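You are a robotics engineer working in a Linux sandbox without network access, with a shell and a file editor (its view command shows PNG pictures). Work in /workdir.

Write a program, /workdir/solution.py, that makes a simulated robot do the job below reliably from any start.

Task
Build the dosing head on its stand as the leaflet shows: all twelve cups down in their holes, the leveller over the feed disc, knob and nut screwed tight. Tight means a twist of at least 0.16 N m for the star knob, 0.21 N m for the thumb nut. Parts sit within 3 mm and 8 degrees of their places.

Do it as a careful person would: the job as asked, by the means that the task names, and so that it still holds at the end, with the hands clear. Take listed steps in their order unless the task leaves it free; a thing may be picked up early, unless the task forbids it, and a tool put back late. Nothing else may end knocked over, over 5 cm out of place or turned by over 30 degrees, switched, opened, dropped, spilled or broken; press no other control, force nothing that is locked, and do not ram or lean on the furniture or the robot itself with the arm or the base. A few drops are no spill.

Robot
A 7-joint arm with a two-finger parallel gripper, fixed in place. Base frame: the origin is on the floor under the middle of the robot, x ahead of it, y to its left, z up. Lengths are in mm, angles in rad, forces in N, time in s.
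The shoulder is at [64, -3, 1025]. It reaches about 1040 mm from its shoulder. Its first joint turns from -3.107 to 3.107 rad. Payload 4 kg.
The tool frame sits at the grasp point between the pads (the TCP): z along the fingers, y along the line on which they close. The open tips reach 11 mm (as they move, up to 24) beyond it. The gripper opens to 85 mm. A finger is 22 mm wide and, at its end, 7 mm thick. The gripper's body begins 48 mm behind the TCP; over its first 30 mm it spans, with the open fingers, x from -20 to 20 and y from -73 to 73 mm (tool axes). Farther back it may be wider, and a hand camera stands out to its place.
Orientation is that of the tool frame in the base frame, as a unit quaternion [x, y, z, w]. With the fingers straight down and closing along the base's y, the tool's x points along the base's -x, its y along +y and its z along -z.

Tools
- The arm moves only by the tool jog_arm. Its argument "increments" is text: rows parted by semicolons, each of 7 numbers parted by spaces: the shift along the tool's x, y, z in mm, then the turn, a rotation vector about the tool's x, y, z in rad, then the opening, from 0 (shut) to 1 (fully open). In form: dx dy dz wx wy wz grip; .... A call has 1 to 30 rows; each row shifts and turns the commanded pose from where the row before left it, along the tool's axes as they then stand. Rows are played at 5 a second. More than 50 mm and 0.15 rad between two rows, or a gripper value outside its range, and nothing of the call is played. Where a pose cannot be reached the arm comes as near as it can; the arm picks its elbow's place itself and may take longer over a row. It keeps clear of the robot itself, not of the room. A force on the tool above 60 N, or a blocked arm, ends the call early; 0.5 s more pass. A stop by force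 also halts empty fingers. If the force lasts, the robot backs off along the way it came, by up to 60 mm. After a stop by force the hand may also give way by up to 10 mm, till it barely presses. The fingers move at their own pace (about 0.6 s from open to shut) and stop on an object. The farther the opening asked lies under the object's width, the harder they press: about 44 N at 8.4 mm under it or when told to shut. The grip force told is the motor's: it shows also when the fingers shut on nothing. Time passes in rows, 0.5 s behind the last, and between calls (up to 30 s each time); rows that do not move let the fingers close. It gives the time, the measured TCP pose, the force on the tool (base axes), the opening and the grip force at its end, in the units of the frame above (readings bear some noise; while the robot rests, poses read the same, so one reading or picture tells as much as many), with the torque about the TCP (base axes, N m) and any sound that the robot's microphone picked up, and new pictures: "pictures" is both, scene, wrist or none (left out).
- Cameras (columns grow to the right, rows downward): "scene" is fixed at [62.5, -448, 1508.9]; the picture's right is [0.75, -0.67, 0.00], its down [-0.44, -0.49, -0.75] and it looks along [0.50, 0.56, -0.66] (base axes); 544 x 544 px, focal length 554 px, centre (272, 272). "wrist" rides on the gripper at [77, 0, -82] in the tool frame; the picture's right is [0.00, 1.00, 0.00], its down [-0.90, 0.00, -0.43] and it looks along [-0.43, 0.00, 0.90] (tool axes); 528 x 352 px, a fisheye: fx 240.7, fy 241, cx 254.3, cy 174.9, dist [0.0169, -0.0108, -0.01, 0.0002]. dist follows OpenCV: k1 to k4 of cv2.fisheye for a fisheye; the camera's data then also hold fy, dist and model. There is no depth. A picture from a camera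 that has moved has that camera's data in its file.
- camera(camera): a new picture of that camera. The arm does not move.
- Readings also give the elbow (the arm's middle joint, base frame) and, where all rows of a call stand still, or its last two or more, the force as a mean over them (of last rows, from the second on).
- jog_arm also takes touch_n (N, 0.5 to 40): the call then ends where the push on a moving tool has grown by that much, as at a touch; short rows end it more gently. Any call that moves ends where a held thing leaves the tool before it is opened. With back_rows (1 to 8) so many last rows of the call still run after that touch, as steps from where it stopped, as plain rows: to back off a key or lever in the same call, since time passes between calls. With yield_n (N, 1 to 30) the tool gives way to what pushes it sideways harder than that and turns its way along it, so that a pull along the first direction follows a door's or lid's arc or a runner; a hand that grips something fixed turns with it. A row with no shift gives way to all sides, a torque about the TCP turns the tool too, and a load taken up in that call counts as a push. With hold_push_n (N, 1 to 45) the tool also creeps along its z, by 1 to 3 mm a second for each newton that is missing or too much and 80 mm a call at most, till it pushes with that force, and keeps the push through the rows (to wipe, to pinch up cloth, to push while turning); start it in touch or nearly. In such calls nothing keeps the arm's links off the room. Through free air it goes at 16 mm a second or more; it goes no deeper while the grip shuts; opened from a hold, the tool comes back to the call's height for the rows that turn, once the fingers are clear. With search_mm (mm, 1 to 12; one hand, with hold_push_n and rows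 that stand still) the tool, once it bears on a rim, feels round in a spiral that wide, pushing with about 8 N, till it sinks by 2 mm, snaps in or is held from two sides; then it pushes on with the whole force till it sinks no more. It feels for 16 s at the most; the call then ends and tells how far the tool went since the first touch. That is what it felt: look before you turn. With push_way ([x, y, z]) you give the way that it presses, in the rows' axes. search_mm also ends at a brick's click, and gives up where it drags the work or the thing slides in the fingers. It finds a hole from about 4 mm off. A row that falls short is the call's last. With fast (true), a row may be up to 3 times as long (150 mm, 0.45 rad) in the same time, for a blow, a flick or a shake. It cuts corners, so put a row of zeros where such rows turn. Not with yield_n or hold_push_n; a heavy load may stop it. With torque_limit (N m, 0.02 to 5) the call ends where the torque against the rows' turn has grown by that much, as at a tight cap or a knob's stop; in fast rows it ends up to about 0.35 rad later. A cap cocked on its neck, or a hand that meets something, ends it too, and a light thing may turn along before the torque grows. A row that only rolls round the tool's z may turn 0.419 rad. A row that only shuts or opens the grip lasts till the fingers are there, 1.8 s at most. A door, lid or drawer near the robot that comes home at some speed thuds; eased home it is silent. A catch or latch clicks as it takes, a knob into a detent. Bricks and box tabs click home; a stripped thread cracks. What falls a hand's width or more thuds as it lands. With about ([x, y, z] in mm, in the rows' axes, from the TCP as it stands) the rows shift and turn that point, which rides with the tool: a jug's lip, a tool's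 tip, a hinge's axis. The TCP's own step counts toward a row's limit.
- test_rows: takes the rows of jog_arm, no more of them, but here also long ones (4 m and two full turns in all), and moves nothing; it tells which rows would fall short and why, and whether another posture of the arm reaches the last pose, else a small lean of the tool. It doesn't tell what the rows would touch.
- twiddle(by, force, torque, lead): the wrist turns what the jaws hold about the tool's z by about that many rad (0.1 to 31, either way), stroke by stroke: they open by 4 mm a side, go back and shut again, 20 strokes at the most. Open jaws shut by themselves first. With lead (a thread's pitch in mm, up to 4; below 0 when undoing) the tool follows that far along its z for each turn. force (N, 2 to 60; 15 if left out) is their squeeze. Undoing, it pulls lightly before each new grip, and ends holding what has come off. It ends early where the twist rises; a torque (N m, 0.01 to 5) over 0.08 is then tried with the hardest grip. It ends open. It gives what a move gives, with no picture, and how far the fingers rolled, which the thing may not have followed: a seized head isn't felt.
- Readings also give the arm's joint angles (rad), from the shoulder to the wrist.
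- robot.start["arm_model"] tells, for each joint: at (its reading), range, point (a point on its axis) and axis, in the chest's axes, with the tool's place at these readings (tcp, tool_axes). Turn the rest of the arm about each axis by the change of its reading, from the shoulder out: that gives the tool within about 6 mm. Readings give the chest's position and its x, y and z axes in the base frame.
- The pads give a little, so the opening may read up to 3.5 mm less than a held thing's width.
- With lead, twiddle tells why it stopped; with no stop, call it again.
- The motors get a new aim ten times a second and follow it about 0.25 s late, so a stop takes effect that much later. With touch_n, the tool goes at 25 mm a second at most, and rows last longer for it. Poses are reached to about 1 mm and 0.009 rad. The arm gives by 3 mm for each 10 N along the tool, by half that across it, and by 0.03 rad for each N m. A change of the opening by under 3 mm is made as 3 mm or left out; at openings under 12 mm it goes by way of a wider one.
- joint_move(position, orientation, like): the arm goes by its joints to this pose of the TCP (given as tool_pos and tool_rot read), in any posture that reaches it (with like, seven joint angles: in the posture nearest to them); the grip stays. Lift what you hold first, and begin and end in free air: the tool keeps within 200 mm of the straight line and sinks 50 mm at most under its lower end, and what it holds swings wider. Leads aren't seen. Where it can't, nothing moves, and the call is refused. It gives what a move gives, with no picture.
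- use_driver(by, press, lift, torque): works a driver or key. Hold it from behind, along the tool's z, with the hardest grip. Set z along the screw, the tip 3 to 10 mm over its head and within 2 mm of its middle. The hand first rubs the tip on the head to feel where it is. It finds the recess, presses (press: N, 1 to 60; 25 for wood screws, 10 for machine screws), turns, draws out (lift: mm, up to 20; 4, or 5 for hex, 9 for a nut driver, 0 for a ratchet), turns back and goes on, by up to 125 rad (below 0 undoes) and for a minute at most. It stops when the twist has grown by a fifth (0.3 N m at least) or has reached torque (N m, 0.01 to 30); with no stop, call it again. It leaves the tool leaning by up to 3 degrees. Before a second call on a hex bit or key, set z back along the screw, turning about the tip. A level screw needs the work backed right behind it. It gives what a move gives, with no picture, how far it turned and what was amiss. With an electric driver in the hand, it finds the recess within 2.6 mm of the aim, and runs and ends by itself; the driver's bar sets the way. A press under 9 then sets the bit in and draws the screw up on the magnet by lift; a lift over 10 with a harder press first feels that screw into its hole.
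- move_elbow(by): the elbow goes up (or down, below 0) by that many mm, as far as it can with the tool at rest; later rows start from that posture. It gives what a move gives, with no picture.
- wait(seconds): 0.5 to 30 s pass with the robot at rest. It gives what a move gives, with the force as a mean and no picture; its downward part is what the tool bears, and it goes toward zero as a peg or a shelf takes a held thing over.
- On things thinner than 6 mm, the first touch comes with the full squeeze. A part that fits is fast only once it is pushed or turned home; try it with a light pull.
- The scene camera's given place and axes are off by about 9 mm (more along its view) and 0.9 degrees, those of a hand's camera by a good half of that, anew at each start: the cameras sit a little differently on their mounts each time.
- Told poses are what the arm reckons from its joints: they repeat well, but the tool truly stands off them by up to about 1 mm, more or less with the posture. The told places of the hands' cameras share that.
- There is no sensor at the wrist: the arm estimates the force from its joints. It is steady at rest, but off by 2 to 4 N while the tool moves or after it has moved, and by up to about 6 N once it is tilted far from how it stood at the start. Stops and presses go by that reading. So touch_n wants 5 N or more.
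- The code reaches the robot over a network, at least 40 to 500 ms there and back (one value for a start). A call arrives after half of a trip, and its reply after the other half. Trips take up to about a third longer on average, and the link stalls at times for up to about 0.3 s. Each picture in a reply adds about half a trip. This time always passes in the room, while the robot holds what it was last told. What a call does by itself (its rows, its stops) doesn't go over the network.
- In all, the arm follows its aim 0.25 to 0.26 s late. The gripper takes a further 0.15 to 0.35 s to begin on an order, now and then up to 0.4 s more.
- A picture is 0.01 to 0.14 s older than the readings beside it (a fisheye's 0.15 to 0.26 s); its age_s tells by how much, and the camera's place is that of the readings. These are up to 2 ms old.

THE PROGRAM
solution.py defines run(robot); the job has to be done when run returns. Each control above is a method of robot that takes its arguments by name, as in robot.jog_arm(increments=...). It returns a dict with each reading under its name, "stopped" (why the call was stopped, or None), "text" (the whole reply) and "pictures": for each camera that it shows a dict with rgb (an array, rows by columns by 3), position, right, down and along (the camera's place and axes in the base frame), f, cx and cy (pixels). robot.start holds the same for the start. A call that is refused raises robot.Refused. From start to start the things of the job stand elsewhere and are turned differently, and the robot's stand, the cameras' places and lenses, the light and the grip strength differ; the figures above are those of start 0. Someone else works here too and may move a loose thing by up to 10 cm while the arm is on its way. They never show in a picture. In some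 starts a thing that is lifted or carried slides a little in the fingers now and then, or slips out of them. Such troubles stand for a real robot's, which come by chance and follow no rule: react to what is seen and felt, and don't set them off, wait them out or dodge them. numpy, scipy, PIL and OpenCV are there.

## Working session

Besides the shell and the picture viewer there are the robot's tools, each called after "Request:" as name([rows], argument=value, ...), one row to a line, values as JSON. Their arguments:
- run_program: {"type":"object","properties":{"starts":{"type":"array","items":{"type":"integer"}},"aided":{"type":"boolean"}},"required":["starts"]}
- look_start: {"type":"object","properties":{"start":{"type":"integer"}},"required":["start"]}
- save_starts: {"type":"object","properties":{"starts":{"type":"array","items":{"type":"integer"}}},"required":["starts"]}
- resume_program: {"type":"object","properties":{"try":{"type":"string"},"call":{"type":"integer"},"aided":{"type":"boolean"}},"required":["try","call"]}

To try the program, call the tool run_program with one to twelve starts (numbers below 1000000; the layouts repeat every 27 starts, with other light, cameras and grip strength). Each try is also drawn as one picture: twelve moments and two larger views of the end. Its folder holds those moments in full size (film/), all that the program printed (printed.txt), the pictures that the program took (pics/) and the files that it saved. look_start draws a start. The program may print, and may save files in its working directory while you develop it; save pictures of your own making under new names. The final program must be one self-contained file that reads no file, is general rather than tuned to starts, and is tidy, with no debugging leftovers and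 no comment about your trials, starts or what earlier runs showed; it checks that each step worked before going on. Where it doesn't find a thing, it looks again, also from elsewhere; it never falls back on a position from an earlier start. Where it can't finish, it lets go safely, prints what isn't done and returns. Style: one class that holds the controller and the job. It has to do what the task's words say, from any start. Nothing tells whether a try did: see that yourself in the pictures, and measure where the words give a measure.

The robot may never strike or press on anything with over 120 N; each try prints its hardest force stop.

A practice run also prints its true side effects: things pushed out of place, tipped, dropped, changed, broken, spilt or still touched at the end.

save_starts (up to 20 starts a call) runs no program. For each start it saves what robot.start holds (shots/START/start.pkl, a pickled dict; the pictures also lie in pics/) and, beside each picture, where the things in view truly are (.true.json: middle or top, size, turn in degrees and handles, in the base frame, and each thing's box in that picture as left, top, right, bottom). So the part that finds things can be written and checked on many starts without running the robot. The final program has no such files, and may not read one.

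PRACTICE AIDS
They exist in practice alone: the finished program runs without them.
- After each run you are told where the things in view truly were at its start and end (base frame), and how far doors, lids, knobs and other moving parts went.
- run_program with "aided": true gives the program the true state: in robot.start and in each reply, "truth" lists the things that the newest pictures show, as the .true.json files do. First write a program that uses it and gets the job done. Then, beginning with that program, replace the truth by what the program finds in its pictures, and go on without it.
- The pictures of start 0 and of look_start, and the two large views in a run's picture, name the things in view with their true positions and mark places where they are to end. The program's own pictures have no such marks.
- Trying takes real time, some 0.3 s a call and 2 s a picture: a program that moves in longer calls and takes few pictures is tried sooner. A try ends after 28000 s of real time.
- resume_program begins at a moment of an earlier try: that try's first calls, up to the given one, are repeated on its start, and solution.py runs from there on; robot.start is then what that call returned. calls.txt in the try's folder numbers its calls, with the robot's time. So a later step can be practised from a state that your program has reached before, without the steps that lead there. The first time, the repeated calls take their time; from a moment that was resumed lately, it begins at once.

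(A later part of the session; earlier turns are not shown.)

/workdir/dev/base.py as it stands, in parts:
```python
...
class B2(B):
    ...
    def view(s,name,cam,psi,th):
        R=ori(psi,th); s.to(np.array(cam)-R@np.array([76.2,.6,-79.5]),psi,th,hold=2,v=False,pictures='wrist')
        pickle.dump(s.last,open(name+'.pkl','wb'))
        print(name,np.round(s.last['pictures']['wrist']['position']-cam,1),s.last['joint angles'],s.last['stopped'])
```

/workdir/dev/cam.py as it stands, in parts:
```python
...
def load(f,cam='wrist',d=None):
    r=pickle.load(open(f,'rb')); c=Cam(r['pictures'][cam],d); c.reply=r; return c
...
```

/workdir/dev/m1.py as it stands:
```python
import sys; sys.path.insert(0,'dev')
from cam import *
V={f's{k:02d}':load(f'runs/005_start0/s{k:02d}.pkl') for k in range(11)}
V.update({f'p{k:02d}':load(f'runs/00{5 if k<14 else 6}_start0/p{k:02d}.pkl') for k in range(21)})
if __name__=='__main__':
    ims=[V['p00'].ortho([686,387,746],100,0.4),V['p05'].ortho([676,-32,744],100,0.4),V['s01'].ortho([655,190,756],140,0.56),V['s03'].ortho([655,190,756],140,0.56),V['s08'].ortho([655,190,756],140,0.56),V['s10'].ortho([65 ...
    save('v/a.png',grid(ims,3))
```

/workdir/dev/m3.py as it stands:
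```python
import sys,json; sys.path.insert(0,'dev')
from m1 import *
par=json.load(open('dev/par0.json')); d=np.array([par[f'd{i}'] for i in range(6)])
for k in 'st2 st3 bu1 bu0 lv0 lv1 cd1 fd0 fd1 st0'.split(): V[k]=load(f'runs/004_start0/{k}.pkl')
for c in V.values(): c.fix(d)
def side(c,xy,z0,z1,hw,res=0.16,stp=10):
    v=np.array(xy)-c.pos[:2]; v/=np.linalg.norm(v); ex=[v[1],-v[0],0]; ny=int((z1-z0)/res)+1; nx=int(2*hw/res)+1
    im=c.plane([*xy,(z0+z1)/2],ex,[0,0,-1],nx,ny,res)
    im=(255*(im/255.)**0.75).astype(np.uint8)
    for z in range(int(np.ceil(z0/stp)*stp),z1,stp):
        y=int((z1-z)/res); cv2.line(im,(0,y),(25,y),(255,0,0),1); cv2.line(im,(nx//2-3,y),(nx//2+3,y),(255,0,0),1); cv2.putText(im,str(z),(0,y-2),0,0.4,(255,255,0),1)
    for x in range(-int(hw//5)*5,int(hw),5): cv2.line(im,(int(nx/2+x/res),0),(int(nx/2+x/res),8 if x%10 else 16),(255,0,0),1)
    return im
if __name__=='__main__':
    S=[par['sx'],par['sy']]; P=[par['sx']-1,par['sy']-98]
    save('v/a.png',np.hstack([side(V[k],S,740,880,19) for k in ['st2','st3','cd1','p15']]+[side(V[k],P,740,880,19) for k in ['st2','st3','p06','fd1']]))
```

View /workdir/v/a.png

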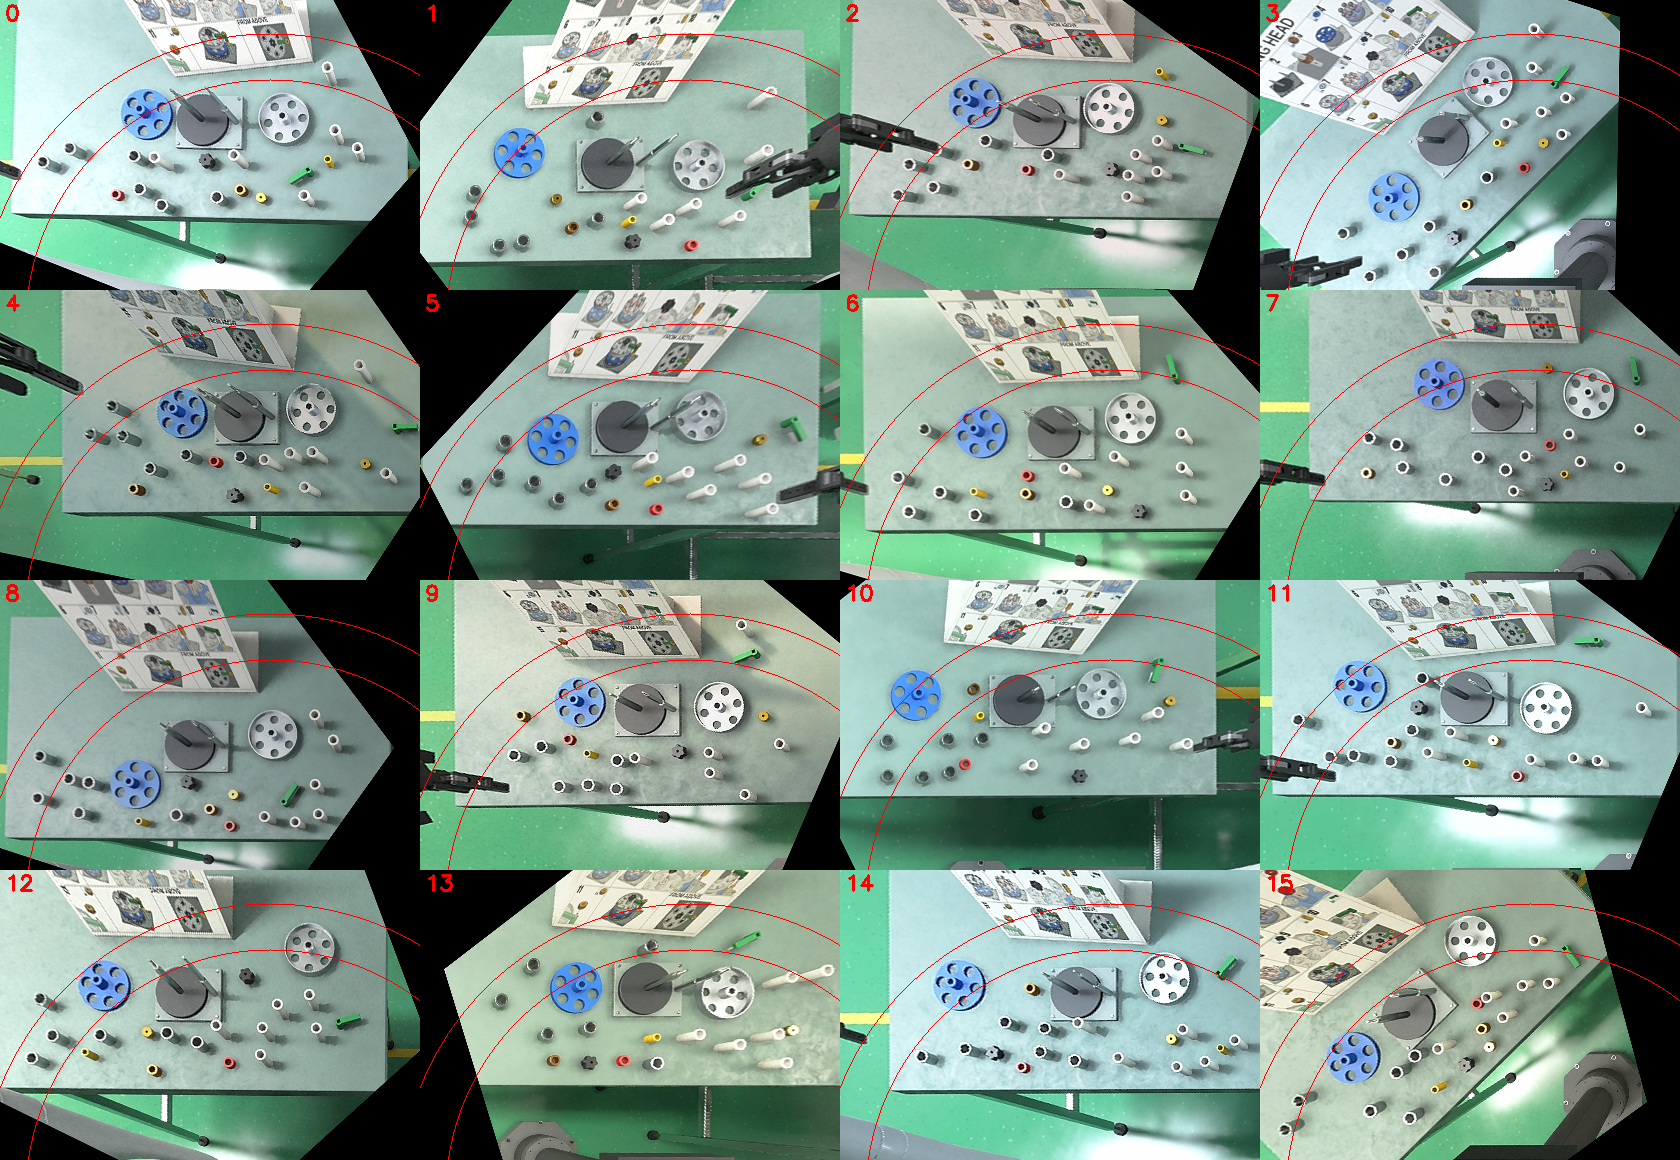

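View /workdir/v/b.png

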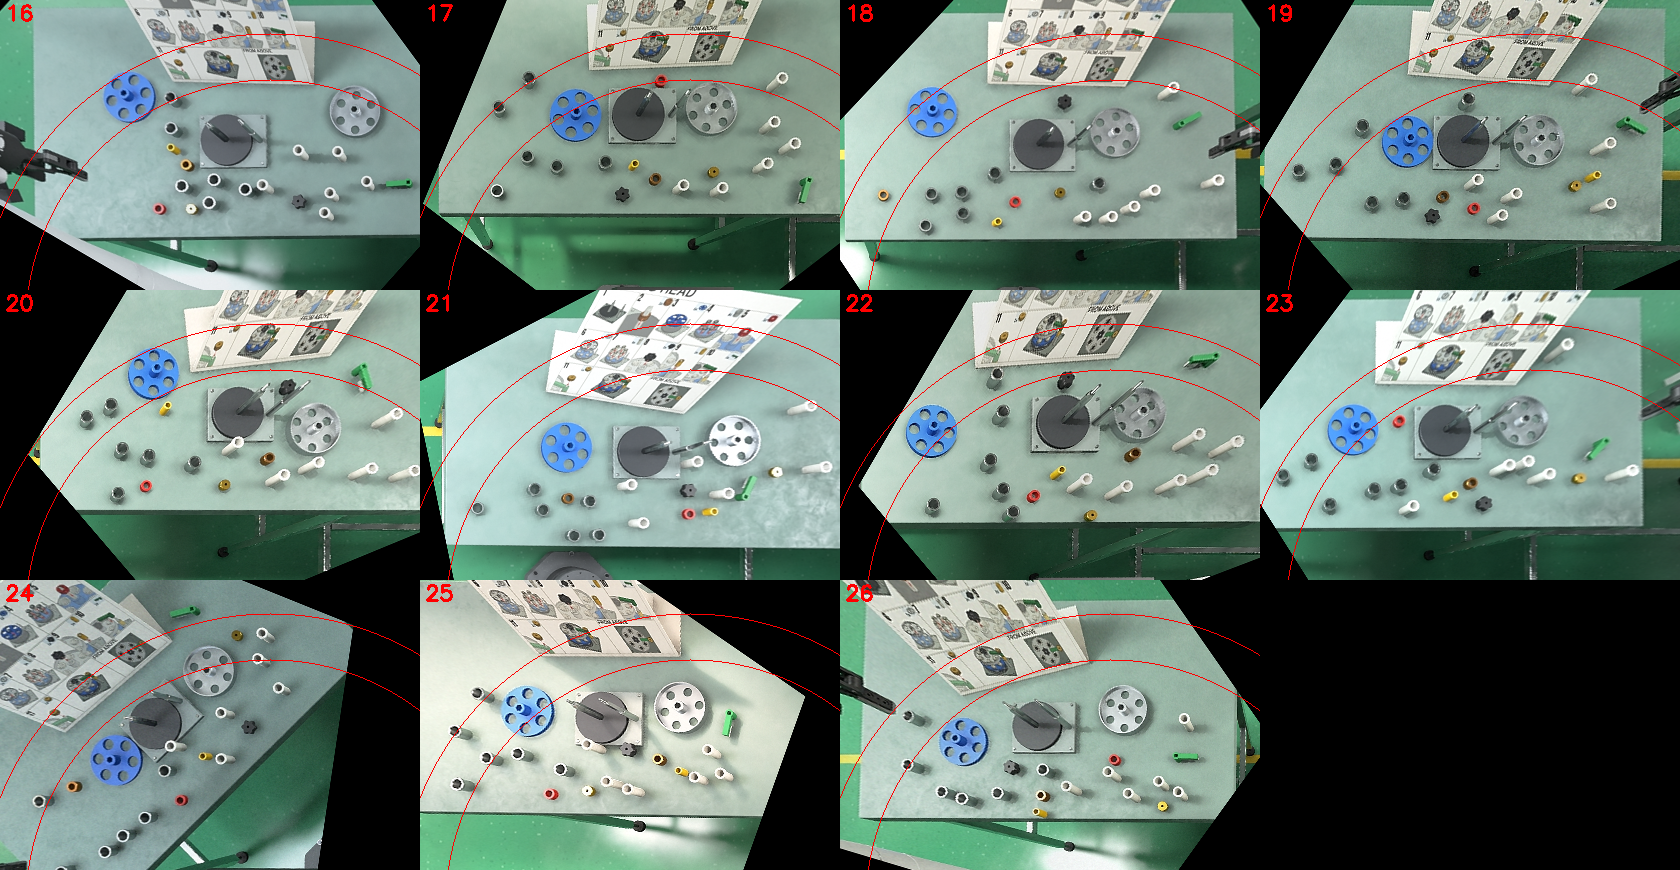

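```bash
cd /workdir; cat > dev/m7.py <<'EOF'
import sys,json; sys.path.insert(0,'dev')
from m3 import *
def tri(obs):
    A=np.zeros((3,3));b=np.zeros(3)
    for c,uv in obs:
        r=c.ray(np.array(uv,float)); M=np.eye(3)-np.outer(r,r); A+=M;b+=M@c.pos
    return np.linalg.solve(A,b)
l0=load('runs/004_start0/leaf0.pkl',d=d); sc=load('shots/0/start.pkl','scene')
P=[tri([(l0,np.array(a)/1.8),(sc,b)]) for a,b in [((603,62),(302,221)),((197,130),(467,306)),((648,400),(349,94)),((192,413),(540,159))]]
print(np.round(P),np.linalg.norm(P[0]-P[1]),np.linalg.norm(P[0]-P[2]))
EOF
python3 dev/m7.py
cat > dev/e3.py <<'EOF'
import cv2
def run(robot):
    b=B2(robot); k=0
    def V(r,az,z,dpsi,th):
        nonlocal k
        b.view(f'v{k:02d}',np.array([62+r*np.cos(az),r*np.sin(az),z]),az+dpsi,th); k+=1
    for az in (1.2,0.8,0.4,0.0,-0.4,-0.8): V(450,az,1060,0,0.1)
    for az in (-0.65,-0.3,0.05,0.4,0.75,1.1): V(690,az,1070,0,0.4)
    # rough stand: darkest big disc
    res=4.; X,Y=np.meshgrid(np.arange(250,900,res),np.arange(-300,700,res)); P=np.stack([X,Y,X*0+756],-1); L=[]
    for i in range(k):
        p=pickle.load(open(f'v{i:02d}.pkl','rb'))['pictures']['wrist']; R=np.array([p['right'],p['down'],p['along']]).T
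        q=(P-p['position'])@R; r=np.hypot(q[...,0],q[...,1]); t=np.arctan2(r,q[...,2]); u=(p['cx']+p['f']*t*q[...,0]/r).astype('f'); v=(p['cy']+p['f']*t*q[...,1]/r).astype('f')
        im=cv2.remap(p['rgb'],u,v,1).astype(float); ok=(t<0.9)&(v>0)&((v<215)|((abs(u-254)<70)&(v<340)))
        g=(im[...,1]-(im[...,0]+im[...,2])/2)/(im.sum(-1)+30); f=((g<0.01)&(im.mean(-1)<135)&(im[...,2]<im[...,0]*1.4)).astype(float); f[~ok]=np.nan; L.append(f)
    M=np.nan_to_num(np.nanmean(L,0)); K=cv2.getStructuringElement(cv2.MORPH_ELLIPSE,(39,39)).astype(float); S=cv2.filter2D(M,-1,K/K.sum()); i=np.unravel_index(S.argmax(),S.shape); C=np.array([X[i],Y[i],0]); print('stand',C,S.max())
    az=np.arctan2(C[1],C[0]-62); k=0
    for dpsi,th,off,h in [(0,0.44,0,1010),(1.5,0.0,80,1000),(2.5,0.0,40,1000),(-1.5,0.0,80,1000),(-0.7,0.7,-70,970),(0.7,0.7,-70,970),(0,0.9,-110,900)]:
        psi=az+dpsi; b.view(f's{k:02d}',C+[off*np.cos(psi),off*np.sin(psi),h],psi,th); k+=1
EOF
cat dev/base.py dev/e3.py > solution.py
```

```text
[[ 820.  310.  727.]
 [ 871. -122.  729.]
 [1007.  350.  983.]
 [1024. -105.  998.]] 434.5092744596628 318.95127461961414
```

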